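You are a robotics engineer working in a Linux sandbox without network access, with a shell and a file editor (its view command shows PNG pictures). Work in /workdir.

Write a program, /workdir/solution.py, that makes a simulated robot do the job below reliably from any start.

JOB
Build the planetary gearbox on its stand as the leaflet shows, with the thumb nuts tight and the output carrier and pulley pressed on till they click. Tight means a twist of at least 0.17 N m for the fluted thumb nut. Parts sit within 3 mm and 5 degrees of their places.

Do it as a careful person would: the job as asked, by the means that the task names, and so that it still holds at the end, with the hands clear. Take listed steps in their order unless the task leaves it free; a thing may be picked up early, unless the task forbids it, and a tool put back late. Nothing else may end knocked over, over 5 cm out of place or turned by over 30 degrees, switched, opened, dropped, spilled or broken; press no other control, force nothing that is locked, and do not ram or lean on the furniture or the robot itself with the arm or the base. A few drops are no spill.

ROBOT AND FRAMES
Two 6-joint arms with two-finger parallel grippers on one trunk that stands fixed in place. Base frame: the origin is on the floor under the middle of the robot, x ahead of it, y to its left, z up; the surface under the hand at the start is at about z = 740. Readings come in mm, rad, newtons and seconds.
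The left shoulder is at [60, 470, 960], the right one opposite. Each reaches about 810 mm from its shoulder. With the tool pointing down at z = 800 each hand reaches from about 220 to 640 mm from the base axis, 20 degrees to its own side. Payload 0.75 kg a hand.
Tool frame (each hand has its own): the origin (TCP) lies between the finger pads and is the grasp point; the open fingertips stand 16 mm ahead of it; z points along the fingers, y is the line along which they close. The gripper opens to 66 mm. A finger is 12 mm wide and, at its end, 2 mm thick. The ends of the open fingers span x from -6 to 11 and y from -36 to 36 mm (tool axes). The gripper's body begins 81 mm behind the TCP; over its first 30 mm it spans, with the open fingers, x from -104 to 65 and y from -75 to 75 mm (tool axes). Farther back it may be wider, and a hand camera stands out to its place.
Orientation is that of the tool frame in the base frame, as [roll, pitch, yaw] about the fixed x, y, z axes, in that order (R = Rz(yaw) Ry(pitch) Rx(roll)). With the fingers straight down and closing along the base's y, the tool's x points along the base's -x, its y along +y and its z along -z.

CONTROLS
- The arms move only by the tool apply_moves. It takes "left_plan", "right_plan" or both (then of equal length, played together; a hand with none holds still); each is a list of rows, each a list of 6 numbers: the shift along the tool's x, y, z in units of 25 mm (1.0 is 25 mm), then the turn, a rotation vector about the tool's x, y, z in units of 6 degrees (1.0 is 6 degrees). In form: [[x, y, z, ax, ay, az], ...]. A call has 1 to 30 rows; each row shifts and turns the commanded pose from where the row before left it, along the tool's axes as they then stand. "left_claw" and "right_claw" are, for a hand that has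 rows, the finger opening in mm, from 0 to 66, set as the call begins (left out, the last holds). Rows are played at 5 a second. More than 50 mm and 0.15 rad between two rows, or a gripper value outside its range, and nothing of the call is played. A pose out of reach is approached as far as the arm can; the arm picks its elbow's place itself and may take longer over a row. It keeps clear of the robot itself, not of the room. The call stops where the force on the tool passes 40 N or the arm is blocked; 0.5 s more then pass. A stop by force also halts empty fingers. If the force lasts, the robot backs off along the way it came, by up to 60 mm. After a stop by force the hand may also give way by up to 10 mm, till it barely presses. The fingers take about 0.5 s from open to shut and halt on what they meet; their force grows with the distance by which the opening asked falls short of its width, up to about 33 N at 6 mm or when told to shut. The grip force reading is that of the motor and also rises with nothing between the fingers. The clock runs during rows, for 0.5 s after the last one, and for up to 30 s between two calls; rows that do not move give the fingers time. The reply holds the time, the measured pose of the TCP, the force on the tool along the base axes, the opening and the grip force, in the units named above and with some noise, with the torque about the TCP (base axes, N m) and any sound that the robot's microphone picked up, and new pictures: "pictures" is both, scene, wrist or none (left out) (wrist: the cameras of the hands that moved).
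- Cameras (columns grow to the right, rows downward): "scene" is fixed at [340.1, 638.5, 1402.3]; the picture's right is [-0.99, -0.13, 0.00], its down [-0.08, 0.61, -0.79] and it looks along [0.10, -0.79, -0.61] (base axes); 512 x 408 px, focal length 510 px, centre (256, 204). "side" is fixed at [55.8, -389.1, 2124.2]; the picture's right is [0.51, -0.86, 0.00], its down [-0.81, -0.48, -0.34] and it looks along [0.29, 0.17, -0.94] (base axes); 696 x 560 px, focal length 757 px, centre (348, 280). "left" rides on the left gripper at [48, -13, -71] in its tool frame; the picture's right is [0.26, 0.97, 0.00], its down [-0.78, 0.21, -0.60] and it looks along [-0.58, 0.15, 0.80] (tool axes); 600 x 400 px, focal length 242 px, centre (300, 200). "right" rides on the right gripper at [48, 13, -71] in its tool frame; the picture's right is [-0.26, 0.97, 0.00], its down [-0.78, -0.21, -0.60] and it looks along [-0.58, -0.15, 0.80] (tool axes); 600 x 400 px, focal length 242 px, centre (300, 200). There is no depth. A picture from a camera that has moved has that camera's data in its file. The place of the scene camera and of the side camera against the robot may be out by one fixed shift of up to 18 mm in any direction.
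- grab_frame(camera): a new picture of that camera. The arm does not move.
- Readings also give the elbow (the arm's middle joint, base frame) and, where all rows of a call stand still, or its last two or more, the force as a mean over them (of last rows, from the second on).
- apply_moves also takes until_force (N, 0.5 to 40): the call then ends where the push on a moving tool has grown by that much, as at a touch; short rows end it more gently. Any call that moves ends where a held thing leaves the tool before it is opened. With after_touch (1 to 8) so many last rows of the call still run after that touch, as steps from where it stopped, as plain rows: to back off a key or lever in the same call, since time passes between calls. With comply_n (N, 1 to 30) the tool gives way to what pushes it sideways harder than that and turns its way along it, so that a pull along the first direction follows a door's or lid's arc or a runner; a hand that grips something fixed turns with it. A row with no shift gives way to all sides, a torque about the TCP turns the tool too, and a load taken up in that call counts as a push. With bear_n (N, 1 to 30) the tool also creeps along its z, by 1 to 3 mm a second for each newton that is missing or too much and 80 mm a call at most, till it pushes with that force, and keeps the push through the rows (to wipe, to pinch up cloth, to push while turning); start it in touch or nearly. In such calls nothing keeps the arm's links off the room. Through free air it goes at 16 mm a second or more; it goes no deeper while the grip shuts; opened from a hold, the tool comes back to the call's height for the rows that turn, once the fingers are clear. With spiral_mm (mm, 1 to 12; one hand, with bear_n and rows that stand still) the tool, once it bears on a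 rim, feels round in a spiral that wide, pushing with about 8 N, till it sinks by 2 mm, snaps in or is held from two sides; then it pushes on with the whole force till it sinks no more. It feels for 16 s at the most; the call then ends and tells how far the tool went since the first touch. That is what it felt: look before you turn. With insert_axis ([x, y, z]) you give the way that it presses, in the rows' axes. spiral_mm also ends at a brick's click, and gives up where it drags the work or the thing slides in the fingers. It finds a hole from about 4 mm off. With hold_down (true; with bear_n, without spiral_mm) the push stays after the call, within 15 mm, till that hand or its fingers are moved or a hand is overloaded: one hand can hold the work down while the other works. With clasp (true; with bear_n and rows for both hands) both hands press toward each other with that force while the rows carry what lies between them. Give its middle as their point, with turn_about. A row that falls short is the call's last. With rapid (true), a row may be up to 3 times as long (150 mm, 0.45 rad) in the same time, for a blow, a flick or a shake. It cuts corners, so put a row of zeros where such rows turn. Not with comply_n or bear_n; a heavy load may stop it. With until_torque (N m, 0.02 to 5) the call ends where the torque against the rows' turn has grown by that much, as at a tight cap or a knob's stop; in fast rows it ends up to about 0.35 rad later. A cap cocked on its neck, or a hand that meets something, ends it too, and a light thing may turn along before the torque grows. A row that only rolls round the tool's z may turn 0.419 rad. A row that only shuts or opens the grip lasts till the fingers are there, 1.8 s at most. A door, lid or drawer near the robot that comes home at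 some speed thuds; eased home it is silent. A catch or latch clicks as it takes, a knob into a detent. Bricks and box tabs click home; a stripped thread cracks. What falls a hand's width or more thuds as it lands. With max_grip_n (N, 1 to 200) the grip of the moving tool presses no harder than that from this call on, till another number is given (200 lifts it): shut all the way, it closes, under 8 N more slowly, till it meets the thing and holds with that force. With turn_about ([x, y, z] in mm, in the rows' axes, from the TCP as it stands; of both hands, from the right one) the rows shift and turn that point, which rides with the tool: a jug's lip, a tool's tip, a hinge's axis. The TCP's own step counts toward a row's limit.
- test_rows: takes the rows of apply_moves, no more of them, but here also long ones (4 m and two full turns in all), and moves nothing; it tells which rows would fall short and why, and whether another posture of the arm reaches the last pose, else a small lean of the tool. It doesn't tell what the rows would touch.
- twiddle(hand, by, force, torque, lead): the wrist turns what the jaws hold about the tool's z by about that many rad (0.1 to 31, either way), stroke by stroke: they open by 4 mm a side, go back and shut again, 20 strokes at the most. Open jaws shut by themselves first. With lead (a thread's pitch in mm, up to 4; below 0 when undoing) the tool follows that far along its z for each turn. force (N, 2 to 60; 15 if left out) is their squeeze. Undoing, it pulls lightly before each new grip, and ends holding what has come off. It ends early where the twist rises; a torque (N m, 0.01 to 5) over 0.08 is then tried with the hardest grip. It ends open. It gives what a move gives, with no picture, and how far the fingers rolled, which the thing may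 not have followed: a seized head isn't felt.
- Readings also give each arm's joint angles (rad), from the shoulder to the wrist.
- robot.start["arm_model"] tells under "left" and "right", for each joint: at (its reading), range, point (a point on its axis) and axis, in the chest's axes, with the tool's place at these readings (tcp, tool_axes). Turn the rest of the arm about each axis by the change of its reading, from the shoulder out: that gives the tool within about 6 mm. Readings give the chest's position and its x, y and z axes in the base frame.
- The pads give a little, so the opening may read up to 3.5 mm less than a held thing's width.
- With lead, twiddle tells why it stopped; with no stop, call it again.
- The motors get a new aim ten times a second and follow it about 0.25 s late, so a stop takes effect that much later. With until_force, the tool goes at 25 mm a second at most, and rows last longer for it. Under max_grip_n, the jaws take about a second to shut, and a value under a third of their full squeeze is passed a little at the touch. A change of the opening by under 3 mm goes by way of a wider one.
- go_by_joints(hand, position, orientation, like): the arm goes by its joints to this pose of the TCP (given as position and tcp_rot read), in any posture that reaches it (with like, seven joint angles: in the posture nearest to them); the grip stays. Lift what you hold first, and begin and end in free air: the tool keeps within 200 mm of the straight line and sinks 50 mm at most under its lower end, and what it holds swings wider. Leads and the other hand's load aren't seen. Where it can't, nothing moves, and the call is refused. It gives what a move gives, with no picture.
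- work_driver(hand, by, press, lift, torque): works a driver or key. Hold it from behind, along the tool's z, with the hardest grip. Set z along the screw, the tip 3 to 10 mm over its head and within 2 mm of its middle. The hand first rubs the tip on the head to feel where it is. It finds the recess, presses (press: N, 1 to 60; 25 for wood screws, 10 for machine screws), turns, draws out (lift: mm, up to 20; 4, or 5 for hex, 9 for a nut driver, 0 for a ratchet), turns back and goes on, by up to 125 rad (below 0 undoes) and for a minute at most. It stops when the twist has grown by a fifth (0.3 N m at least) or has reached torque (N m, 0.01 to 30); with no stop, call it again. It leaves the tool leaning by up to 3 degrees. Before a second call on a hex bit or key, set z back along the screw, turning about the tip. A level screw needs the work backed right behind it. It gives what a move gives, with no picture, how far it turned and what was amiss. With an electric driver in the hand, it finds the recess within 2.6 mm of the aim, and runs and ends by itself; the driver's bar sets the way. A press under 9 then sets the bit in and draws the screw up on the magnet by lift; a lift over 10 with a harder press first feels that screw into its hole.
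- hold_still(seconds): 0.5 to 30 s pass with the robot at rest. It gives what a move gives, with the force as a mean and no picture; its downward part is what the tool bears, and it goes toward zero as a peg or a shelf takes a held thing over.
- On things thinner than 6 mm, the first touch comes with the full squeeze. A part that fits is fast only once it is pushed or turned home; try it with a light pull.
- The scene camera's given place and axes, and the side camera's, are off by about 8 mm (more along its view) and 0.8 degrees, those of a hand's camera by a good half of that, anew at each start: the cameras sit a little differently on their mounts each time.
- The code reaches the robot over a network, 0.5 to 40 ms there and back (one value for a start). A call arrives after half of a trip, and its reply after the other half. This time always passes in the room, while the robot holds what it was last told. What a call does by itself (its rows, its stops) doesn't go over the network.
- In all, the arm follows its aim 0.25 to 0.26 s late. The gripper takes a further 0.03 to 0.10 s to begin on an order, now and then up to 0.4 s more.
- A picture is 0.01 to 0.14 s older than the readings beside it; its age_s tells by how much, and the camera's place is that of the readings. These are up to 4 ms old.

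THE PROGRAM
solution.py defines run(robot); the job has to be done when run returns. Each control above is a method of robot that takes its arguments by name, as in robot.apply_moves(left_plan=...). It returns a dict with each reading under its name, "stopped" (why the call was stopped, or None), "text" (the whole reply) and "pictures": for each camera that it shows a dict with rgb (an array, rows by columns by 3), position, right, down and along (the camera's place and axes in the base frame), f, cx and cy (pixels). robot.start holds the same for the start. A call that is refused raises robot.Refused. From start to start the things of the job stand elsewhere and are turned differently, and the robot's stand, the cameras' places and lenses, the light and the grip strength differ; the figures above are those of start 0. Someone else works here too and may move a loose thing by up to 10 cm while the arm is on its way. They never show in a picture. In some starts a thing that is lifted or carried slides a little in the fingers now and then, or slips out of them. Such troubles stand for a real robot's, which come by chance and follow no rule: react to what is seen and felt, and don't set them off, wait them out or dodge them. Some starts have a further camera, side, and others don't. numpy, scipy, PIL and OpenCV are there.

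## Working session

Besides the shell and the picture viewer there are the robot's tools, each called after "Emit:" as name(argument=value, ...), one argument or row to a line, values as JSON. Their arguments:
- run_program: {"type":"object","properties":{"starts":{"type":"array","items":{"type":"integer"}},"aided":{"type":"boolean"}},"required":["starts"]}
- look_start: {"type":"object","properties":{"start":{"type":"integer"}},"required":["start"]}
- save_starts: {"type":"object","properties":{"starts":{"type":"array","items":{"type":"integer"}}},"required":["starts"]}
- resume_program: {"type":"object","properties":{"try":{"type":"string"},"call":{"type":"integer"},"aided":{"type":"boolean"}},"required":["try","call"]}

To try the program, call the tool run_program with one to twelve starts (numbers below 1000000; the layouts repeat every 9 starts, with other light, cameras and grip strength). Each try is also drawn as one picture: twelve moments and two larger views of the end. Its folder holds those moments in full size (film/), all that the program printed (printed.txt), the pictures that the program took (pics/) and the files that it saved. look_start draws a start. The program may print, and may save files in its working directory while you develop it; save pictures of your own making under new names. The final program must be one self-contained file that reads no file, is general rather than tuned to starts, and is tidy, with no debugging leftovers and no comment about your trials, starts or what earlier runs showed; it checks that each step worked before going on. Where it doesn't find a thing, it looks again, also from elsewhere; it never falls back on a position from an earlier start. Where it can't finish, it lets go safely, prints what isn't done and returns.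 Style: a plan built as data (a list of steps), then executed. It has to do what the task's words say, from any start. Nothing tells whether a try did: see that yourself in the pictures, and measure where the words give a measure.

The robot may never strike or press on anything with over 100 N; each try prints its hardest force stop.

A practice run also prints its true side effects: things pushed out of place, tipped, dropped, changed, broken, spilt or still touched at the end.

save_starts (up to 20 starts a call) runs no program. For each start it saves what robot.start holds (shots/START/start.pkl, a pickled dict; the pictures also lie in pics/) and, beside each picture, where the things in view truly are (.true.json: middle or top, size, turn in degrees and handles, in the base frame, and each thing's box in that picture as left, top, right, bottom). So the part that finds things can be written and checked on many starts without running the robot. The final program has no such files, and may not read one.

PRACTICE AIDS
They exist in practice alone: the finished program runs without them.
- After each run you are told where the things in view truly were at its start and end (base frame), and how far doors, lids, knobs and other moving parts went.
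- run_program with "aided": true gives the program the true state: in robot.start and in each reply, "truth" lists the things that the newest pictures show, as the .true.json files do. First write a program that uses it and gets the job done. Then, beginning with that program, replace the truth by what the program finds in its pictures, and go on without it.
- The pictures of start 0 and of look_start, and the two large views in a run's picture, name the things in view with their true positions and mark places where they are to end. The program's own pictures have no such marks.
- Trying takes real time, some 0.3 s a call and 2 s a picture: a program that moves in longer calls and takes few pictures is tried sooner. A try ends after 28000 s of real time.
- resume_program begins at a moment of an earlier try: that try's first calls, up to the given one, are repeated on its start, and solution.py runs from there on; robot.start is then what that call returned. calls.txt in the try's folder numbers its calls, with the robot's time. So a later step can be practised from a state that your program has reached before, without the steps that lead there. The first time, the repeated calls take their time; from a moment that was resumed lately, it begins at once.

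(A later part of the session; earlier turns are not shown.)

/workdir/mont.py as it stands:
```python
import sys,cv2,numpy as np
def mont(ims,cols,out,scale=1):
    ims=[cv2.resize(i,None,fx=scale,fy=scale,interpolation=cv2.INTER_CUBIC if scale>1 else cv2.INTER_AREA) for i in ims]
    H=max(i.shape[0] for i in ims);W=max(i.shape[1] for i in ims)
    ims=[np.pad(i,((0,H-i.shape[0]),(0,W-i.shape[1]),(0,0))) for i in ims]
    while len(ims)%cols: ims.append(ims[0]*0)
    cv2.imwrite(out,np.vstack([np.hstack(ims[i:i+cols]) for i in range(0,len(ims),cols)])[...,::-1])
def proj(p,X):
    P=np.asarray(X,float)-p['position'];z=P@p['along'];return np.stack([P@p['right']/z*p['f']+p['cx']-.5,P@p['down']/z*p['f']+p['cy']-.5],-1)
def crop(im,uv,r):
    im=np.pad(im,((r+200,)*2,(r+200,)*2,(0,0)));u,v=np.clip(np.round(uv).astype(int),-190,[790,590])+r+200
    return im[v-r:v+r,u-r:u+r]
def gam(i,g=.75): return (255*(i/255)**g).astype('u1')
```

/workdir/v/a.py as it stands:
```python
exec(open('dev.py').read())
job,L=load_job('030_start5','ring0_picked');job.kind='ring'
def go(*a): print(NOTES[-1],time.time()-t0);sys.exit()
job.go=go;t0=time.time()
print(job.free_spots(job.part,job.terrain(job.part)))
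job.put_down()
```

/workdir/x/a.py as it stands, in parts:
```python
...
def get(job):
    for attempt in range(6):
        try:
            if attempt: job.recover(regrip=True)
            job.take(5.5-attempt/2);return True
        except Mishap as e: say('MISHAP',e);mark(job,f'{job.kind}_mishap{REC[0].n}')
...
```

```bash
cd /workdir && sed -n 1,330p src/90_builder*
```

```text
# ---------------------------------------------------------------- building

SLID = variances(3, 3, 3, 0.15, 0.15, 0.15)
SWIVELLED = variances(0.5, 0.5, 0, 0, 0, 0.04)
LEFT_ALONE = variances(0.7, 0.7, 2.0, 0.015, 0.015, 0.06)
SNAP_ON = ("output", "pulley")
PITCH = 1.0                             # of the studs' thread
TIGHT, AMPLY_TIGHT = 0.19, 0.27         # N m


class Builder(Scout):
    """Carries out the steps of the plan. It works on one part at a time."""

    def __init__(self, robot):
        super().__init__(robot)
        self.kind, self.number, self.part, self.arm, self.turn = None, 0, None, self.arms[1], 0.0
        self.width, self.direct = 0.0, False    # of the part between the fingers, and whether it is held so as to be fitted
        self.free_lag = np.zeros(6)             # the arm's, when it last went down through free air

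    # ---- where the part is to go

    @property
    def fitting(self):
        return FITTING[self.kind]

    def built(self, kind):
        return [thing for thing in self.map.all(kind) if thing.built_in]

    def seat(self):
        """The part's pose when it is home, going by the parts that are there. Gears are turned so as to mesh."""
        ahead = yaw_of(self.stand.pose)

        def on(kind, yaw=0.0, radius=0.0, angle=0.0):
            x, y, _ = self.built(kind)[0].place + rot_z(ahead + angle) @ [radius, 0, 0]
            return upright(x, y, TABLE + self.fitting.seat, ahead + yaw + self.turn)

        def angle_of(kind, period):
            return wrap(yaw_of(self.built(kind)[0].pose) - ahead, period)

        if self.kind in ("motor", "ring", "bridge"):
            return on("stand")
        if self.kind == "nut":
            return on("stand", 0, STUD_CIRCLE, self.number * rad(120))
        if self.kind == "carrier":
            return on("motor")
        carrier, ring = angle_of("carrier", rad(90)), angle_of("ring", rad(10))
        if self.kind == "sun":
            return on("motor", 4 * carrier - 3 * ring)
        if self.kind == "planet":
            return on("carrier", rad(15) - 2 * carrier + 3 * ring, PIN_CIRCLE, carrier + self.number * rad(90))
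        return on("carrier", carrier) if self.kind == "output" else on("output")

    def goal(self, height, aside=(0, 0), yaw=0.0):
        """The tool pose that holds the part so far over its seat."""
        there = shifted(self.seat() @ upright(0, 0, 0, yaw), [*aside, height])
        return there @ inv(self.part.pose) @ inv(from_twist(self.map.jitter))

    def height(self):
        """Of the held part, over its seat."""
        return -self.arm.miss(self.goal(0), self.part.pose[:3, 3])[0][2]

    def ways(self):
        self.turn = 0.0
        return Ways(self.arms, self.kind, shifted(self.seat(), UP * self.fitting.clear), self.terrain(self.part))

    def choose_turn(self):
        """Of the turns that leave the part looking the same, takes the one that suits the hand best."""
        terrain, gaps = self.terrain(self.part), [self.width + RELEASE]
        period = self.part.shape.period * (self.kind != "nut") or rad(5)
        score, yaw = max((rating(self.arm, self.goal(self.fitting.clear, yaw=yaw), gaps, terrain, 0.07)[0] + (yaw == 0), yaw)
                         for yaw in np.arange(0, 2 * np.pi - 0.01, period))
        self.turn += yaw
        say("TURN", F(score), F(deg(stance(self.goal(0))[1:])))  # dev
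        if score == -np.inf:
            raise Mishap("it can't be brought to its place as it is held")
        return yaw

    # ---- taking and holding

    def holding(self):
        return self.part is not None and self.part.holder is not None and self.arm.gap > EMPTY

    def feel(self):
        if not self.holding():
            raise Mishap("it is not in the fingers")
        self.width = np.clip(self.width, self.arm.gap, self.arm.gap + 3.5)

    def glance(self):
        """Looks at the held part, which may have slid in the fingers, and at what is below. Tells if it was made out."""
        self.feel()
        self.map.shake(self.part, variances(0.3, 0.3, 0.3, 0.01, 0.01, 0.01))
        self.photograph(self.arm)
        slid = self.map.has_shifted(self.view, self.part, SLID)
        seen = self.part in self.study(self.view)
        self.arm.load = carry(self.part.pose, self.part.shape.hull)
        say(" held", seen, self.where(), truth(self.arm, self.part))  # dev
        return seen or slid

    def watch(self):
        if not self.glance():
            raise Mishap("it was not made out in the fingers")

    def take(self, fair):
        """Takes the part, unless it has fallen into its place. Where there is no fair way from where it lies
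        to its seat, it is first set down otherwise."""
        self.direct = False
        for _ in range(6):
            self.part = self.find(self.kind)
            ways, terrain, pose = self.ways(), self.terrain(), self.part.pose
            if self.at_home():
                return
            way = ways.best(pose, terrain) if tilt_of(pose) < rad(60) else NO_WAY
            if way.score > min(fair, ways.attainable - 2):
                break
            lifting = ways.best(pose, terrain, direct=False) if self.part.standing else NO_WAY
            if lifting.score < 3:
                lifting = max(lifting, Righting(self.arms, self.kind).best(pose, terrain), key=lambda way: way.score)
            say("POOR", F(way.score), F(lifting.score), F(ways.attainable))  # dev
            if lifting.score <= way.score + 2:
                break
            fair -= 2 * self.part.standing
            self.lift(lifting, terrain)
            self.put_down()
        else:
            raise Mishap("it could not be set upright")
        self.direct = True
        self.lift(way, terrain)

    def reach_for(self, way, terrain):
        """Brings the open fingers round the part, by sight. A part that stands may have been moved meanwhile."""
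        arm, shape = self.arm, self.part.shape
        grasp = lambda height=0: shifted(self.part.world @ way.hold, UP * height)
        tip, _, lean = stance(grasp())
        plain = self.part.standing and rad(15) < lean < rad(55)

        def make_sure():
            if self.part not in self.look(arm, scan=plain) and plain:
                raise Mishap("it was not where it had been seen")

        say("PICK", self.kind, arm.side, F(deg(stance(grasp())[1:])), "roll", F(deg(grasp()[2, 1])), way.width, way.gap, F(way.score))  # dev
        if plain:
            self.go(arm, overlooking(grasp(), shape.radius), claw=way.gap)
            make_sure()
        self.go(arm, at_cruise(grasp()), claw=None if plain else way.gap)
        above = max(shape.heights(self.part.world)[1] - tip[2], terrain.overlaps(grasp(), way.gap)[-1]) + 14
        for height in np.linspace(above, 3, int(above / 36) + 2)[:-1]:
            arm.line(grasp(height), step=25 if height == above else 8)
            make_sure()
            arm.settle(grasp(height), 2 if plain else 1, 8, tries=3)
        arm.line(grasp(3), step=8)
        make_sure()
        arm.settle(grasp(), 0.7, 0.8)

    def lift(self, way, terrain):
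        if way.arm is None:
            raise Mishap("no hand can take it where it lies")
        arm, self.arm, self.width = way.arm, way.arm, way.width
        self.reach_for(way, terrain)
        in_hand, point = inv(arm.tool()) @ self.part.world, carry(way.hold, TIP)
        arm.rest(claw=0)
        if arm.gap < EMPTY or abs(arm.gap + 1 - way.width) > 6:
            say("GAP", arm.gap)  # dev
            arm.rest(claw=way.gap)
            self.lose(self.part)
            raise Mishap("the fingers did not close on it")
        line = in_hand[:3, :3] @ way.line
        in_hand = turned_about(carry(in_hand, point), turn_between(line, np.array([0, 1, 0]))) @ in_hand
        if self.part.standing:
            self.chart_bare(self.part)
        self.map.put(self.part, shifted(in_hand, [0, -carry(in_hand, point)[1], 0]), variances(1, 1, 1, 0.04, 0.04, 0.06), arm)
        arm.load = carry(self.part.pose, self.part.shape.hull)
        arm.line(shifted(arm.tool(), UP * 30), step=10)
        self.watch()
        arm.rise()

    def choose_place(self):
        """How to set the held part on the table: as near to upright as can be, and so that it can be taken well."""
        ways, righting, hold, options = self.ways(), Righting(self.arms, self.kind), inv(self.part.pose), []
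        for (cost, setting), spot, yaw in product(righting.settings(hold, self.width), self.free_spots(self.part, ways.terrain),
                                                  rad(np.arange(0, 360, 15))):
            pose = upright(*spot, 0, yaw) @ setting
            score, _ = rating(self.arm, pose @ hold, [self.width + RELEASE], ways.terrain, askew=np.pi)
            options.append((min(score, 7) - 2 * cost - norm(spot - self.part.place[:2]) / 150, pose))
        best, place, tried = -np.inf, None, []
        for score, pose in sorted(options, key=lambda option: -option[0]):
            if score <= best or len(tried) > 70:
                break
            rest = self.part.shape.rested(pose)
            stands = tilt_of(rest) < rad(5)
            if all(norm(to_twist(inv(rest) @ other) / np.repeat([40, 0.2 if stands else 0.5], 3)) > 1 for other in tried):
                tried.append(rest)
                score += np.clip((ways.best(rest, ways.terrain).score - 9) if stands else
                                 (righting.best(rest, ways.terrain).score - 7), -15, 0)
                if score > best:
                    best, place = score, pose
        if place is None:
            raise Unfinished(f"there is no room to set the {self.kind} down")
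        say("PUT DOWN", F(best), F(place[:2, 3]), "tilt", F(deg([tilt_of(place), tilt_of(self.part.shape.rested(place))])), F(deg(stance(place @ hold)[1:])), len(tried))  # dev
        return place

    def put_down(self):
        """Sets the part on a free spot of the table. How it comes to rest there remains to be seen."""
        arm, shape = self.arm, self.part.shape
        for _ in range(3):
            held = self.part.pose
            there = self.choose_place() @ inv(held)
            self.go(arm, at_cruise(there))
            self.glance()
            if norm(to_twist(inv(held) @ self.part.pose)[3:]) < rad(7):
                break
        goal = lambda height: shifted(there, UP * (TABLE + height - shape.heights(there @ self.part.pose)[0]))
        arm.line(goal(30))
        self.glance()
        arm.line(goal(7), step=8)
        self.free_lag = arm.lag()
        for _ in range(10):
            clear = shape.heights(self.part.world)[0] - TABLE
            if clear < -2 or arm.push() > 4:
                break
            self.steer(goal(0), 0.5, 2, free=clear > 2)
        self.release()
        self.lose(self.part, shape.rested(self.part.world))
        arm.line(arm.tool() @ BACKED_OUT, step=8)
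        arm.rise()

    def release(self):
        self.arm.relax(self.free_lag)
        self.arm.unload()
        self.arm.rest(claw=self.width + RELEASE)

    # ---- bringing the part home

    def hover(self):
        """Brings the held part to just over its guide."""
        entry = self.fitting.entry - self.fitting.seat
        self.choose_turn()
        for _ in range(3):
            self.go(self.arm, at_cruise(self.goal(entry)))
            self.watch()
            if not self.choose_turn():
                break
        for above, step in ((68 if self.kind == "motor" else 14, 25), (7, 8)):
            self.arm.line(self.goal(entry + above), step)
            self.watch()
        self.arm.settle(self.goal(entry + 4), 0.6, 2, self.part.pose[:3, 3], tries=5)
        self.watch()

    def lower(self):
        """Lowers the part in small steps. Where it comes to rest too early, it feels round for its way in."""
        entry, floor = self.fitting.entry - self.fitting.seat, self.fitting.let_go
        lowest, stuck, self.free_lag = np.inf, 0, self.arm.lag()
        for _ in range(120):
            height, push = self.height(), self.arm.push()
            near_enough = 3.2 if stuck > 4 else 1.8 if push > 3.5 else 0.5
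            if height < floor + min(near_enough, self.fitting.leeway) or self.clicked():
                return
            if height < lowest - 1:
                lowest, stuck = height, 0
            elif push > 2.5:
                stuck += 1
                if stuck > 40:
                    break
                if stuck % 8 == 3:
                    self.watch()
            radius = min(0.35 * np.sqrt(max(stuck - 3, 0)), 2)
            aside = radius * np.array([np.cos(2.4 * stuck), np.sin(2.4 * stuck)])
            yaw = rad(2) * radius * np.sin(0.9 * stuck) * (self.part.shape.turns > 0)
            down = min(2 if height > entry - 3 else 3, height - floor + 0.3, 0.8 * (4.2 - push))
            self.steer(self.goal(0, aside, yaw), 0.7 if stuck or height > entry - 1 else 0.4, max(down, -1), height > entry + 1)
            if stuck or self.arm.push() > 2.5: say(self.where(), "stuck" * (stuck > 0))  # dev
        raise Mishap("it would not go in")

    def steer(self, goal, gain, down, free=False):
        """One step down, and some of the way toward the goal's place and turn."""
        point = self.part.pose[:3, 3]
        shift, turn = self.arm.miss(goal, point)
        self.arm.nudge(np.r_[gain * shift[:2], -down], gain * turn, point)
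        if free and abs(self.arm.push()) < 2.5:
            self.free_lag = self.arm.lag()
        if not self.clicked():
            self.feel()

    def clicked(self):
        return self.kind in SNAP_ON and self.arm.heard("snap", "click")

    def press(self):
        """Presses the part on till it clicks."""
        for _ in range(30):
            if self.clicked():
                return
            if self.arm.push() > 25:
                break
            self.steer(self.goal(0), 0.5, 2)
            say("press", self.where())  # dev
        raise Mishap("it did not click")

    def square_up(self):
        """Turns the carrier, by the part in hand, till its pins stand on the stand's axes."""
        self.arm.relax(self.free_lag)
        for _ in range(4):
            self.map.shake(self.part, SWIVELLED)
            if self.part not in self.look(self.arm):
                return
            turn = wrap(yaw_of(self.stand.pose) - yaw_of(self.part.world), rad(90))
            say("SQUARE", F(deg(turn)))  # dev
            if abs(turn) < rad(1.2):
                return
            axis = levelled(self.part.world)
            motion = axis @ upright(0, 0, 0, turn) @ inv(axis)
            self.arm.settle(motion @ self.arm.tool(), 0.3, 2, tries=2)
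            for kind, spin in (("carrier", 0), ("planet", -3), ("sun", 3)):
                for thing in self.built(kind):
                    thing.pose = motion @ thing.pose @ upright(0, 0, 0, spin * turn)

    def tamp(self):
        """Pushes a part home with the fingertips, astride the shaft, in case it has stuck askew."""
        self.arm.line(shifted(self.arm.tool(), UP * 10), step=8)
        self.arm.rest(claw=16)
        over_it = self.arm.tool()
        for _ in range(10):
            if self.arm.push() > 7:
                break
            shift, turn = self.arm.miss(over_it)
            self.arm.nudge(np.r_[0.5 * shift[:2], -2], 0.5 * turn)
        say("tamped", F(self.arm.push()), F(stance(self.arm.tool())[0][2] - self.seat()[2, 3]))  # dev
        self.arm.relax(self.free_lag)

    def let_go(self):
```

```bash
cd /workdir && sed -n 331,600p src/90_builder*; cat x/a.py x/m.py x/keys.py x/dev_head.py
```

```text
        """Lets the part go, and looks at it from close by and from farther off. Tells whether it is where it should be."""
        self.release()
        self.map.put(self.part, self.resting_place(), LEFT_ALONE)
        self.stir()
        if self.kind == "bearing":
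            self.tamp()
        left_at = self.arm.tool()
        self.arm.line(shifted(left_at, UP * 25), step=8)
        self.photograph(self.arm)
        self.map.has_shifted(self.view, self.part, SLID)
        seen = self.part in self.study(self.view)
        say("near", self.kind, seen, self.where())  # dev
        self.arm.rise()
        self.arm.travel(overlooking(shifted(left_at, rot_z(stance(left_at)[1]) @ [-30, 0, 0]), 25))
        seen |= self.part in self.look(self.arm)
        say("PLACED", self.kind, seen, self.where(), truth(self.arm, self.part))  # dev
        return seen and self.in_place()

    def resting_place(self):
        """Where the part comes to rest when it is let go on its guide."""
        return shifted(self.seat(), UP * self.fitting.let_go * (self.kind == "nut"))

    def in_place(self):
        off = self.part.place - self.resting_place()[:3, 3]
        return norm(off[:2]) < 2.5 and -self.fitting.let_go - 3 < off[2] < 2.8 and tilt_of(self.part.pose) < rad(5)

    def at_home(self):
        """Whether a part that was let fall needs nothing more."""
        shape = self.part.shape
        askew = shape.turns and self.kind != "nut" and abs(wrap(yaw_of(self.part.pose) - yaw_of(self.seat()), shape.period))
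        return self.in_place() and askew < rad(2) + 1 / shape.radius and (self.kind not in SNAP_ON or self.clicked())

    def recover(self, regrip):
        """Gets the hand back to cruising height, and the map to say what is known of the part."""
        if self.holding():
            self.arm.rise()
            if regrip:
                self.put_down()
            return
        self.arm.unload()
        if self.part.holder is not None: say("LOST at", F(self.part.place))  # dev
        if not self.part.standing:
            self.lose(self.part, self.resting_place())
        elif self.part in self.map.things:
            self.forget(self.part)
        self.arm.rise()
        self.arm.rest(claw=OPEN)
        self.look(self.arm, scan=True)

    def bring_home(self):
        self.arm.sounds.clear()
        self.hover()
        self.lower()
        if self.kind in SNAP_ON:
            self.press()
        if self.kind in ("carrier", "output"):
            self.square_up()
        if not self.let_go() and not self.clicked():
            raise Mishap("it did not stay where it was put")

    # ---- the actions of the plan

    def fit(self, kind, number=0):
        """Takes a part and sets it on its seat. A part that snaps on is pressed till it clicks."""
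        self.kind, self.number, failures = kind, number, 0
        for attempt in range(12):
            try:
                if attempt:
                    self.recover(regrip=failures > 1 or not self.direct)
                if not self.holding():
                    failures = 0
                    self.take(fair=5.5 - attempt / 2)
                    mark(self, f"{kind}{number}_picked")  # dev
                if self.part.holder is not None:
                    self.bring_home()
                break
            except Mishap as mishap:
                reason, failures = mishap, failures + 1
                say("MISHAP", mishap); mark(self, f"{kind}{number}_mishap{attempt}")  # dev
        else:
            raise Unfinished(f"the {kind} could not be fitted ({reason})")
        self.part.built_in = True

    def tighten(self, kind, number):
        """Screws down the nut that stands on this stud. If it comes off, it is put on again."""
        self.kind, self.number, self.turn = kind, number, 0.0
        for attempt in range(4):
            if attempt:
                self.lose(self.part, self.resting_place())
                self.fit(kind, number)
            self.part = min(self.built(kind), key=lambda nut: norm(nut.place - self.seat()[:3, 3]))
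            wrench = Wrench(self)
            self.arm = wrench.arm
            try:
                return wrench.screw_down()
            except Mishap as mishap:
                reason = mishap
                say("MISHAP", mishap); mark(self, f"{kind}{number}_off{attempt}")  # dev
            finally:
                self.arm.line(shifted(self.arm.tool(), UP * 25), step=8)
                self.arm.rise()
        raise Unfinished(f"a nut could not be screwed down ({reason})")

    def inspect(self):
        """A last look at whether the outer parts are all still in their places."""
        unseen = {thing for kind in ("ring", "bridge", "nut", "pulley") for thing in self.built(kind)}
        for aside in ((-70, -60), (-120, -10), (-30, -90)):
            pose = self.over(self.arms[1], self.stand.place[:2] + aside)
            if unseen and pose is not None:
                self.go(self.arms[1], pose, claw=OPEN)
                unseen -= self.look(self.arms[1])
        if unseen:
            raise Unfinished("these were not seen in their places: " + ", ".join(thing.kind for thing in unseen))

    def withdraw(self):
        """Sets down whatever is still in the fingers, and takes both hands away."""
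        if self.holding():
            with suppress(Mishap, Unfinished):
                self.recover(regrip=True)
        self.arm.unload()
        self.arm.rise()
        for arm in self.arms:
            arm.travel(self.over(arm, PARKING[arm.side]))


class Wrench:
    """Turns a nut by strokes about its upright axis: grip, turn, open, go back."""
    PINCH, GAP, LIGHT_GRIP = 6.0, 30.0, 20.0

    def __init__(self, builder):
        self.builder, self.nut, self.lag = builder, builder.part, np.zeros(6)
        swing = choose_swing(builder.arms, builder.seat()[:3, 3] + UP * self.PINCH, self.GAP, builder.terrain(self.nut))
        if swing is None:
            raise Unfinished("no hand can turn a nut")
        self.arm, self.lean, self.first, self.last = swing
        self.heading = self.middle = (self.first + self.last) / 2
        say("SWING", self.arm.side, F(deg(swing[1:])))  # dev

    def pose(self, heading, above=0.0):
        return leaning(self.nut.place + UP * (self.PINCH + above), heading, self.lean)

    def swing(self, heading, above=0.0, **options):
        """Turns the hand about the nut, to this heading."""
        headings = np.linspace(self.heading, heading, int(abs(heading - self.heading) / 0.1) + 2)[1:]
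        self.arm.follow([self.arm.solve(self.pose(a, above)) for a in headings], self.lag, **options)
        self.heading = heading

    def height(self):
        return self.nut.place[2] - self.builder.seat()[2, 3]

    def look(self):
        if not any(self.nut in self.builder.look(self.arm) for _ in range(2)):
            raise Mishap("it has come off its stud")

    def approach(self):
        self.builder.go(self.arm, at_cruise(self.pose(self.middle)), claw=self.GAP + 6)
        self.builder.look(self.arm)
        self.arm.line(self.pose(self.middle, 24), step=10)
        self.builder.look(self.arm)
        self.arm.settle(self.pose(self.middle, 24), 2, 8, tries=3)
        self.arm.line(self.pose(self.middle, 3), step=10)
        self.look()
        self.arm.settle(self.pose(self.middle), 1, 1)
        self.lag = self.arm.lag()

    def go_back(self, heading, within):
        self.swing(heading, claw=self.GAP)
        self.arm.settle(self.pose(heading), within, within, tries=4)
        self.lag += 0.6 * (self.arm.lag() - self.lag)

    def spin(self, angle, widest=np.pi, within=2.5):
        """Quick strokes with a grip so light that it slips once the nut is down. Then looks how far it has got."""
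        stroke = min(self.first - self.last, widest)
        for _ in range(int(angle / stroke) + 1):
            self.go_back(self.middle + stroke / 2, within)
            self.swing(self.middle - stroke / 2, -np.clip(self.height(), 1, 4), claw=self.LIGHT_GRIP)
        self.arm.rest(claw=self.GAP)
        self.builder.map.shake(self.nut, variances(0.1, 0.1, 0.2 + PITCH * angle / (2 * np.pi), 0, 0, 0.4))
        self.nut.pose = shifted(self.nut.pose, -UP * np.clip(self.height(), 0, PITCH * angle / (2 * np.pi)) / 2)
        self.look()
        say("spun", F(self.height(), 2), truth(self.arm, self.nut))  # dev

    def slow_stroke(self, claw, enough=np.inf):
        """Turns in small steps till the twist is enough. Returns the twists felt, each the mean of two steps."""
        self.go_back(self.first, within=1.0)
        self.arm.rest(claw=claw)
        felt, stroke = [], min(self.first - self.last, rad(45))
        for heading in np.linspace(self.first, self.first - stroke, int(stroke / rad(2.5)) + 2)[1:]:
            self.swing(heading)
            felt.append(self.arm.twist(self.nut.place))
            if len(felt) > 1 and np.mean(felt[-2:]) > enough:
                break
        self.arm.relax(self.lag)
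        self.arm.rest(claw=self.GAP)
        say("slow", claw, F(felt, 2))  # dev
        return np.convolve(felt, [0.5, 0.5], "valid")

    def screw_down(self):
        """Starts the nut with short, exact strokes, runs it down and makes it tight."""
        self.approach()
        self.spin(rad(100), widest=rad(24), within=1.0)
        for _ in range(10):
            before = self.height()
            if before < 0.6:
                break
            self.spin(2 * np.pi * min(before - 0.3, 1.5) / PITCH)
            if self.height() > before - 0.1 and self.height() < 2:
                break
        friction = np.median(self.slow_stroke(self.GAP))
        best, stalls = 0.0, 0
        for _ in range(14):
            twist = self.slow_stroke(0, friction + AMPLY_TIGHT).max() - friction
            best, stalls = max(best, twist), stalls + (twist > 0.12)
            if best > AMPLY_TIGHT or stalls >= 4 and best > TIGHT + 0.02:
                break
            if not stalls:
                self.spin(rad(90))
        say("TIGHT", F(best, 2), F(self.height(), 2))  # dev
        if best < TIGHT or self.height() > 2.5:
            raise Unfinished(f"a nut stands {self.height():.1f} mm high, with a twist of {best:.2f} N m")


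# ---------------------------------------------------------------- the plan

PLAN = [("survey",),
        ("fit", "motor"),
        ("fit", "ring"),
        ("fit", "carrier"),
        ("fit", "sun"),
        *(("fit", "planet", pin) for pin in (0, 1, 3, 2)),
        ("fit", "output"),
        ("fit", "bridge"),
        *((action, "nut", stud) for stud in range(3) for action in ("fit", "tighten")),
        ("fit", "bearing"),
        ("fit", "collar"),
        ("fit", "pulley"),
        ("inspect",)]


def run(robot):
    builder, to_do = Builder(robot), list(PLAN)
    try:
        while to_do:
            action, *details = to_do[0]
            getattr(builder, action)(*details)
            to_do.pop(0)
        print("The gearbox is built.")
    except (Unfinished, robot.Refused) as reason:
        print(f"Stopped, as {reason}. Not done:", "; ".join(" ".join(map(str, step)) for step in to_do))
    with suppress(robot.Refused):
        builder.withdraw()
KINDS={0:'motor nut pulley',1:'ring planet collar',2:'carrier sun bearing',3:'output nut motor',4:'bridge pulley planet',5:'motor carrier nut',6:'ring output sun',7:'bridge nut pulley',8:'carrier planet output'}
_seat=Builder.seat
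def _fake(self):
    try: return _seat(self)
    except IndexError: return shifted(self.stand.pose,UP*(self.fitting.seat+30))
Builder.seat=_fake
def get(job):
    for attempt in range(6):
        try:
            if attempt: job.recover(regrip=True)
            job.take(5.5-attempt/2);return True
        except Mishap as e: say('MISHAP',e);mark(job,f'{job.kind}_mishap{REC[0].n}')
def main(job):
    s=start_no(job);rng=np.random.default_rng(s+100);job.survey()
    for kind in KINDS[s%9].split():
        job.kind,job.number=kind,0
        try:
            get(job);arm=job.arm
            spots=job.free_spots(job.part,job.terrain(job.part));spot=spots[rng.integers(4,len(spots))]
            for _ in range(200):
                T=leaning(np.r_[spot,CRUISE],rng.uniform(-3.14,3.14),rad(rng.uniform(-70,-25)))
                if rating(arm,T,[OPEN],job.terrain(job.part),askew=np.pi)[0]>9: break
            job.go(arm,T);low=min(job.part.shape.heights(job.part.world)[0],carry(arm.tool(),gripper_skin(OPEN))[:,2].min())-TABLE
            arm.line(shifted(arm.tool(),-UP*max(low-rng.uniform(50,110),0)))
            arm.unload();arm.rest(claw=OPEN);arm.rest(3,claw=0);say('DROP',kind);n=REC[0].n
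            job.recover(False);mark(job,f'{kind}_dropped')
            ok=get(job);say('RESULT',kind,ok,REC[0].n-n,truth(job.arm,job.part));print(kind,ok,REC[0].n-n)
            if ok: job.put_down();job.find(kind)
        except (Unfinished,Mishap) as e:
            say('RESULT',kind,e);print(kind,e);job.fallen.clear();job.wanted=[]
            if job.holding(): job.arm.unload();job.arm.rest(claw=OPEN);job.lose(job.part);job.fallen.clear()
    job.withdraw()
def main(job): steps(job)
KEYS={0: [286.5, -18.7, 992.6, 347.0, -335.4, 1037.5, 241.8, 510.1], 1: [351.6, -3.5, 992.2, 384.4, -403.5, 1084.7, 241.8, 497.2], 2: [351.7, 18.8, 992.4, 339.1, -362.5, 1083.7, 241.8, 452.6], 3: [288.1, -6.1, 1054.7, 309.8, -281.1, 1110.1, 241.8, 503.8], 4: [287.6, -9.5, 992.8, 373.1, -321.0, 1106.1, 241.8, 438.7], 5: [351.4, 16.9, 992.6, 290.9, -201.0, 1099.2, 241.8, 511.5], 6: [346.2, 64.9, 993.2, 394.9, -359.7, 1112.2, 241.8, 481.6], 7: [285.0, 44.4, 1065.4, 369.4, -329.7, 1088.6, 241.8, 512.2], 8: [352.3, 1.0, 992.4, 326.4, -261.6, 1117.4, 241.8, 400.6], 9: [351.5, 8.9, 992.2, 340.0, -312.0, 1035.6, 241.8, 482.6], 10: [352.4, -0.5, 992.3, 349.2, -372.7, 1093.8, 241.8, 515.8], 11: [287.4, -10.8, 992.4, 360.1, -305.4, 1060.0, 241.8, 560.5], 12: [350.3, 36.7, 1013.6, 388.1, -336.1, 1040.8, 241.8, 445.7], 13: [352.5, 2.0, 992.6, 332.7, -309.6, 1089.7, 241.8, 470.0], 14: [287.5, 20.6, 1066.1, 360.8, -353.9, 1092.5, 241.8, 463.5], 15: [282.9, 56.3, 1048.5, 434.1, -406.5, 1071.1, 241.8, 471.3], 16: [351.5, 16.2, 992.3, 443.2, -369.1, 1018.9, 241.8, 426.8], 17: [351.8, 19.0, 992.6, 297.4, -294.4, 1123.5, 241.8, 508.5]}
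def start_no(job):
    st=job.arms[0].robot.start;k=np.r_[st['left_position'],st['right_position'],st['pictures']['left']['f'],st['pictures']['scene']['f']]
    return min(KEYS,key=lambda s:norm(k-KEYS[s]))
import pickle, base64
NAMES={"bare stepper motor":'motor',"ring gear housing":'ring',"pinned planet carrier":'carrier',"sun gear":'sun',"planet gear":'planet',"output carrier":'output',"bearing bridge":'bridge',"fluted thumb nut":'nut',"sealed bearing":'bearing',"spacer collar":'collar',"belt pulley":'pulley'}
def F(v,n=1): return ' '.join(f'{x:.{n}f}' for x in np.ravel(v))
NOTES=[];REC=[]
def say(*a): NOTES.append(f'[{REC[0].n if REC else 0}] '+' '.join(str(x) for x in a))
class Rec:
    def __init__(s,r): s.r=r;s.start=r.start;s.n=0;s.log=[];s.Refused=r.Refused;REC[:]=[s]
    def __getattr__(s,k):
        f=getattr(s.r,k)
        def g(**kw):
            o=f(**kw);s.n+=1;s.log.append((k,kw,{a:({c:{x:y for x,y in p.items() if x!='rgb'} for c,p in b.items()} if a=='pictures' else b) for a,b in o.items()}));return o
        return g
def get_state(job):
    m=job.map
    return dict(cov=m.cov,arms=[{k:v for k,v in a.__dict__.items() if k not in('robot','reply')} for a in job.arms],
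        things=[(t.kind,t.pose,t.slot,t.holder and t.holder.side,{k:v for k,v in t.__dict__.items() if k not in('kind','shape','slot','pose','holder')}) for t in m.things],
        n=REC[0].n,clutter=cv2.imencode('.png',(job.clutter+1).astype('u1'))[1].tobytes(),last=job.last_seen,jitter=m.jitter,step=getattr(job,'step',0))
def set_state(job,st):
    for a,d in zip(job.arms,st['arms']): a.__dict__.update(d)
    for k,T,slot,h,d in st['things']:
        t=Thing(k,T,slot);t.__dict__.update(d);t.holder=h and job.arms[h=='right'];job.map.things.append(t)
    job.map.cov=st['cov'];job.map.jitter=st['jitter'];job.last_seen=st['last'];job.step=st['step'];job.wanted=list(COUNTS)
    job.clutter=cv2.imdecode(np.frombuffer(st['clutter'],'u1'),0).astype('i1')-1
    if REC: REC[0].n=st['n']
    job.part=next((t for t in job.map.things if t.holder),None)
    if job.part: job.arm=job.part.holder
    for a in job.arms: a.sounds=[]
def mark(job,name):
    st=get_state(job);st['cov']=st['cov'].astype('f8');pickle.dump(st,open(f'state_{name}.pkl','wb'));say('MARK',name)
def truth(arm,thing):
    for t in sorted(arm.reply.get('truth',[]),key=lambda t:norm(np.array(t['centre'])-thing.place)):
        if NAMES.get(t['name'])==thing.kind: return f"truth {t['centre']} yaw {t['yaw']} tilt {t.get('tilt')}"
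    return ''
def dev_run(robot,make,main):
    robot=Rec(robot);job=make(robot)
    try:
        if STATE: set_state(job,pickle.loads(base64.b64decode(STATE)))
        main(job)
    except Exception:
        import traceback;say(traceback.format_exc()[-900:]);print('CRASH')
    finally:
        open('notes.txt','w').write('\n'.join(NOTES)+'\n')
        pickle.dump(robot.log,open('log.pkl','wb'))

def _where(self):
    t=self.part;seat=self.seat();a=t.holder
    v=to_twist(inv(seat)@(a.tool()@from_twist(self.map.jitter)@t.pose if a else t.pose));v[:3]=seat[:3,:3]@v[:3];v[3:]=seat[:3,:3]@v[3:]
    return 'off '+F(v[:3])+' | '+F(deg(v[3:]))+(' F '+F(a.force)+' push '+F(a.push())+' gap '+F(a.gap) if a else '')
Builder.where=_where
def steps(job,skip=lambda s:False,until=None):
    if not STATE: job.step=0
    try:
        for n,s in list(enumerate(PLAN))[job.step:]:
            job.step=n
            if skip(s): continue
            if until and until(s): return
            getattr(job,s[0])(*s[1:]);job.step=n+1;mark(job,s[0] if len(s)==1 else f'{s[1]}{(s+(0,))[2]}_{s[0]}')
        print('ALL DONE')
    except Unfinished as e: say('Unfinished',e);print('UNFINISHED',e)
    job.withdraw()
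def run(robot): dev_run(robot,Builder,main)
def _told(self,kind,g):
    if g.pose is None: return 'none'
    sh=SHAPES[kind];c=carry(g.pose,[0,0,sh.top/2]);st=self.stand.place;c0=c-st+np.array([535,-90,740] if st[0]<560 else [585,-40,740])
    ts=[t for k,kw,o in REC[0].log[-40:] for t in o.get('truth',[]) if NAMES.get(t['name'])==kind] if REC else []
    t=min(ts[::-1],key=lambda t:round(norm(np.array(t['centre'])-c0)/8),default=None)
    return f"score {g.score:.2f}/{g.share:.2f} at {F(c0,0)} tilt {deg(tilt_of(g.pose)):.0f}"+(f" truth {F(t['centre'],0)} tilt {t.get('tilt')}" if t else '')
Scout.told=_told
```

```bash
cd /workdir && cat dev.py | head -60; cat v/k.sh v/ed.py; ls runs | tail -8; cat > v/t9.py <<'E'
import pickle,numpy as np
np.set_printoptions(precision=2,suppress=True,linewidth=200)
for s in range(18):
    st=pickle.load(open(f'shots/{s}/start.pkl','rb'))
    print(s,np.array(st['left_joint angles']),np.array(st['left_position']).round(),np.array(st['right_joint angles']),st['chest position'])
print({k:(v if k!='joints' else 0) for k,v in st['arm_model']['left'].items()} if isinstance(st['arm_model']['left'],dict) else '')
for j in st['arm_model']['left'].get('joints',[]): print(j)
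E
./py v/t9.py | head -40 | cut -c1-300
```

```text
import glob,pickle,os,sys,time
_src=''.join(open(f).read() for f in sorted(glob.glob('/workdir/src/*.py'))+['/workdir/x/dev_head.py'])
open('/tmp/all.py','w').write(_src)
exec(compile(_src,'/tmp/all.py','exec'))
np.set_printoptions(suppress=True,linewidth=200,precision=2)
from mont import mont,gam
def overlay(view,P,sc=3,box=None,col=(255,0,255),flip=False,pad=12,g=.7):
    uv=view.project(P)
    if box is None: box=np.r_[np.maximum(uv.min(0)-pad,0),uv.max(0)+pad].astype(int)
    im=cv2.resize(gam(view.rgb[box[1]:box[3],box[0]:box[2]],g),None,fx=sc,fy=sc,interpolation=2)
    for u,v in ((uv-box[:2]+.5)*sc-.5): cv2.circle(im,(int(round(u)),int(round(v))),0 if sc<4 else 1,col,-1)
    return np.ascontiguousarray(im[::-1,::-1]) if flip else im
def fitsize(im,s):
    k=s/max(im.shape[:2]);return cv2.resize(im,None,fx=k,fy=k,interpolation=cv2.INTER_AREA if k<1 else 2)
class Fake:
    def __init__(s,start): s.start=start
NAMES={"bare stepper motor":'motor',"ring gear housing":'ring',"pinned planet carrier":'carrier',"sun gear":'sun',"planet gear":'planet',"output carrier":'output',"bearing bridge":'bridge',"fluted thumb nut":'nut',"sealed bearing":'bearing',"spacer collar":'collar',"belt pulley":'pulley'}
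def true_parts(s):
    import truth;out=[]
    for t in truth.truth(s%9):
        if t['name'] not in NAMES: continue
        k=NAMES[t['name']];a=rad(t['yaw']+90*(k in('ring','bridge')));c=np.array(t['centre'][:2])-{'ring':6.7,'bridge':12.5}.get(k,0)*np.array([np.cos(a),np.sin(a)])
        out.append((k,upright(*c,TABLE,a)))
    return out
def load_survey(s,run='01[24]'):
    st,L=pickle.load(open(glob.glob(f'runs/{run}_start{s}/log.pkl')[-1],'rb'))
    arms={h:Arm(Fake(st),h) for h in('left','right')};V=[]
    for h,r in L: arms[h].read(r);V.append(View(arms[h]))
    return arms,V
def load_job(run,name,make=None):
    d=sorted(glob.glob(f'runs/{run}*'))[-1];st=pickle.load(open(f'{d}/state_{name}.pkl','rb'));L=pickle.load(open(f'{d}/log.pkl','rb'))
    job=(make or globals().get('Builder',Scout))(Fake(L[0][2]));set_state(job,st)
    return job,L
def picfiles(d,off=0):
    L=pickle.load(open(f'{d}/log.pkl','rb'))
    fs=sorted((f for f in glob.glob(d+'/pics/*.png') if not os.path.basename(f).startswith('000_')),key=lambda f:int(os.path.basename(f).split('_')[0]))
    ns=[n+1+off for n,(k,kw,o) in enumerate(L) if 'pictures' in kw]
    return dict(zip(ns,fs)),L
def view_at(job,P,L,n):
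    k,kw,o=L[n-1];h='left' if 'left_plan' in kw else 'right';a=job.arms[h=='right']
    o['pictures'][h]['rgb']=np.ascontiguousarray(cv2.imread(P[n])[...,::-1]);a.read(o);return View(a)
def dsets(pat='035'):
    out=[]
    for d in sorted(glob.glob(f'runs/{pat}*'),key=lambda d:(d[:8],int(d.split('start')[1]))):
        P,L=picfiles(d);P=dict(zip([n+1 for n,(k,kw,o) in enumerate(L) if 'pictures' in kw or k=='grab_frame'],sorted((f for f in glob.glob(d+'/pics/*.png') if not os.path.basename(f).startswith('000_')),key=lambda f:int(os.path.basename(f).split('_')[0]))))
        cur=None;ref=[]
        for l in open(d+'/notes.txt'):
            w=l.split()
            if len(w)<2 or not w[0].startswith('['): continue
            n=int(w[0][1:-1])
            if w[1]=='DROP':
                prev=cur;cur=dict(d=d,kind=w[2],over=w[3]=='True',at=np.array(w[4:6],float),views=[],P=P,L=L,n=n,ref=[c for c in out if c['d']==d and c['over']][-1]['views'] if prev else ref);out.append(cur)
            elif w[1]=='MARK' and cur: cur['mark']=w[2]
            elif w[1]=='VIEW': (cur['views'] if cur else ref).append(n)
        for c in out:
            if c['d']==d:
                before=[t['centre'] for k,kw,o in L[:c['n']-3] for t in o.get('truth',[]) if NAMES.get(t['name'])==c['kind']]
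                ts={tuple(t['centre']):t for n in c['views'] for t in L[n-1][2].get('truth',[]) if NAMES.get(t['name'])==c['kind']}
                c['truth']=max(ts.values(),key=lambda t:min(norm(np.subtract(t['centre'],b)) for b in before),default=None)
    return out
#!/bin/bash
# key notes: run a b
awk -v a=${2:-0} -v b=${3:-99999} '{n=substr($1,2)+0} n>=a&&n<=b' runs/$1/notes.txt | grep -E "${G:-DROP|FAR|CLOSE|POOR|PICK|PUT DOWN|MISHAP|RESULT|GAP|LOST|Unfin|Error}" | sed 's/score //;s/stopped in row [0-9]* ([a-z]* hand): //;s/; the commanded pose is now the measured one//' | cut -c1-${W:-130}
def _p(f): return f if '/' in f else f'/workdir/src/{f}.py'
def sub(f,a,b,n=1):
    f=_p(f);s=open(f).read();assert s.count(a)>=1,(f,a);open(f,'w').write(s.replace(a,b,n))
def between(f,a,b,new):
    f=_p(f);s=open(f).read();i=s.index(a);j=s.index(b,i);open(f,'w').write(s[:i]+new+s[j:])
036_start1
036_start2
036_start3
036_start4
036_start5
036_start6
036_start7
036_start8
0 [1.14 0.74 0.   0.65 0.   1.76 1.13] [286. -19. 993.] [ 0.44 -0.13  0.    1.79  0.    1.49  0.43] [-0.0, 0.0, 960.0]
1 [1.02 0.94 0.   0.27 0.   1.94 1.01] [352.  -4. 992.] [ 0.2  -0.08  0.    1.58 -0.    1.65  0.2 ] [0.1, 0.1, 960.0]
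2 [1.   0.73 0.   0.68 0.   1.75 0.99] [352.  19. 992.] [ 0.37 -0.19  0.    1.7   0.    1.64  0.37] [-0.2, 0.1, 959.9]
3 [1.12 0.87 0.   0.19 0.   2.09 1.12] [ 288.   -6. 1055.] [ 0.65 -0.13  0.    1.55 -0.    1.73  0.65] [0.1, -0.1, 960.0]
4 [1.13 0.69 0.   0.75 0.   1.72 1.12] [288. -10. 993.] [ 0.44 -0.02  0.    1.44  0.    1.74  0.44] [0.0, 0.1, 960.0]
5 [1.   0.74 0.   0.65 0.   1.76 0.99] [351.  17. 993.] [0.86 0.   0.   1.44 0.   1.72 0.86] [0.1, 0.0, 959.9]
6 [0.96 0.52 0.   1.05 0.   1.59 0.95] [346.  65. 993.] [0.32 0.   0.   1.4  0.   1.76 0.32] [0.1, -0.0, 960.1]
7 [1.08 0.48 0.   0.86 0.   1.81 1.08] [ 285.   44. 1065.] [ 0.43 -0.05  0.    1.54  0.    1.67  0.42] [-0.0, -0.0, 960.0]
8 [1.01 0.88 0.   0.41 0.   1.88 1.01] [352.   1. 992.] [ 0.67 -0.04  0.    1.43 -0.    1.77  0.66] [-0.1, -0.0, 960.1]
9 [1.   0.8  0.   0.55 0.   1.81 1.  ] [352.   9. 992.] [ 0.51 -0.11  0.    1.78  0.    1.49  0.51] [0.1, 0.1, 960.1]
10 [1.02 0.9  0.   0.35 0.   1.91 1.01] [352.  -0. 992.] [ 0.33 -0.17  0.    1.64 -0.    1.68  0.33] [0.1, 0.1, 959.9]
11 [1.13 0.7  0.   0.74 0.   1.73 1.12] [287. -11. 992.] [ 0.5  -0.05  0.    1.63 -0.    1.58  0.5 ] [0.1, 0.0, 959.9]
12 [0.98 0.65 0.   0.75 0.   1.76 0.98] [ 350.   37. 1014.] [ 0.39 -0.01  0.    1.64 -0.    1.52  0.39] [-0.0, 0.1, 960.0]
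13 [1.01 0.87 0.   0.41 0.   1.88 1.01] [352.   2. 993.] [ 0.53 -0.13  0.    1.62  0.    1.67  0.53] [-0.1, -0.0, 959.9]
14 [1.1  0.62 0.   0.62 0.   1.92 1.1 ] [ 288.   21. 1066.] [ 0.37 -0.11  0.    1.59  0.    1.67  0.37] [-0.0, 0.1, 959.9]
15 [1.08 0.42 0.   1.03 0.   1.72 1.07] [ 283.   56. 1048.] [ 0.17  0.08  0.    1.44 -0.    1.64  0.17] [0.2, 0.1, 960.2]
16 [1.   0.75 0.   0.65 0.   1.77 0.99] [352.  16. 992.] [ 0.26  0.14  0.    1.53 -0.    1.49  0.26] [0.0, -0.1, 959.9]
17 [1.   0.73 0.   0.68 0.   1.75 0.99] [352.  19. 993.] [ 0.64 -0.19  0.    1.57  0.    1.77  0.64] [0.1, -0.0, 960.0]
{'at': [0.99623, 0.73182, 0.0, 0.67474, 0.00157, 1.75249, 0.99117], 'range': [[-3.05433, 3.05433], [-1.81514, 1.22173], [0.0, 0.0], [0.03491, 3.10669], [-3.05433, 3.05433], [-1.8326, 2.19911], [-3.05433, 3.05433]], 'point': [[60.0, 470.0, -48.1], [60.0, 470.0, 0.0], [60.0, 470.0, 0.0], [193.0, 264.5
```

View /workdir/start0/pics/000_side.png

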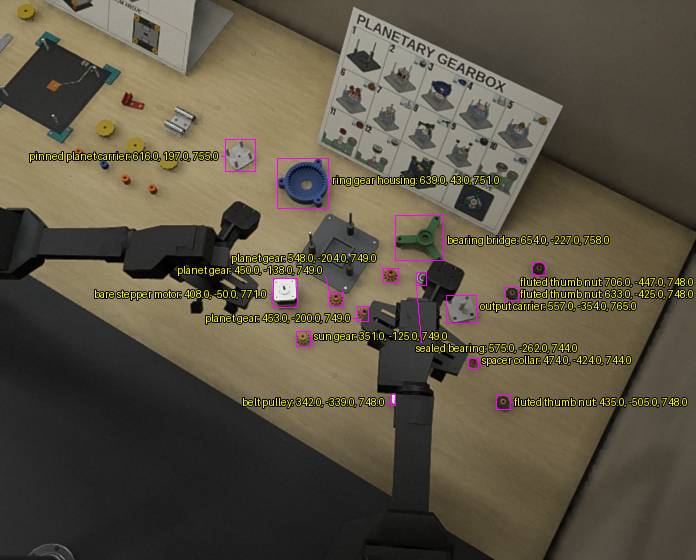

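```bash
cd /workdir && for s in 2 3 5 8; do echo == $s; grep -E "STOP" runs/036_start$s/notes.txt | grep -v "None" | sed 's/stopped in row [0-9]* ([a-z]* hand): //;s/; the commanded pose is now the measured one//' | cut -c1-170 | awk 'NR<=3||NR%12==0' | head -8; done; ls runs/036_start5 runs/036_start5/film | head -40
```

```text
== 2
[116] STOP right the arm was blocked (upper arm on something outside) [] 0.97 -0.61 2.66 2.25 -1.05 1.70
== 3
[2] STOP left the arm was blocked [] -0.73 1.15 0.05 0.63 2.21 2.30
[3] STOP left the arm was blocked [] -0.75 1.08 0.03 0.89 2.08 2.36
[4] STOP left the arm was blocked [] -0.76 1.04 0.03 1.00 1.95 2.41
[16] STOP left the arm was blocked [] -0.80 0.89 0.03 0.99 1.80 2.56
[32] STOP left the arm was blocked [] -0.80 0.85 0.03 0.99 1.80 2.57
[212] STOP right the arm was blocked (forearm on something outside) [] -0.52 0.03 2.27 0.56 1.46 0.59
[234] STOP right the force on the tool passed its limit at 40 N (the readings are from after the stop) [] -0.73 -0.44 2.48 0.58 1.07 1.51
[252] STOP right the force on the tool passed its limit at 40 N (the readings are from after the stop) [] -0.80 -0.49 2.65 0.76 0.85 1.57
== 5
[649] STOP right the arm was blocked (upper arm on something outside) [] 0.86 -0.60 2.78 2.25 -0.87 1.89
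[650] STOP right the arm was blocked (upper arm on something outside) [] 0.86 -0.60 2.79 2.33 -0.99 2.01
[651] STOP right the arm was blocked (upper arm on something outside) ["5: the arm would meet the robot's body; short by 5.0 mm and 0.017 rad)"] 0.86 -0.60 2.79 2.38 -1.0
[703] STOP right the force on the tool passed its limit at 40 N (the readings are from after the stop) [] -0.47 -0.35 2.62 1.31 0.23 1.84
[716] STOP right the force on the tool passed its limit at 40 N (the readings are from after the stop) [": the arm would meet the robot's body; short by 21.0 mm and 0.052
== 8
[105] STOP right the arm was blocked (hand on the other arm) [] 1.35 0.99 0.87 1.03 -0.31 2.33
[106] STOP right the arm was blocked [] 1.42 0.99 0.92 1.35 -0.57 2.16
runs/036_start5:
calls.txt
film
film.png
log.pkl
notes.txt
pics
printed.txt
solution.py
state_carrier_dropped.pkl
state_motor_dropped.pkl
state_nut_dropped.pkl

runs/036_start5/film:
00_0s.png
01_52s.png
02_120s.png
03_230s.png
04_421s.png
05_677s.png
06_989s.png
07_1218s.png
08_1541s.png
09_2014s.png
10_2485s.png
11_2976s.png
```

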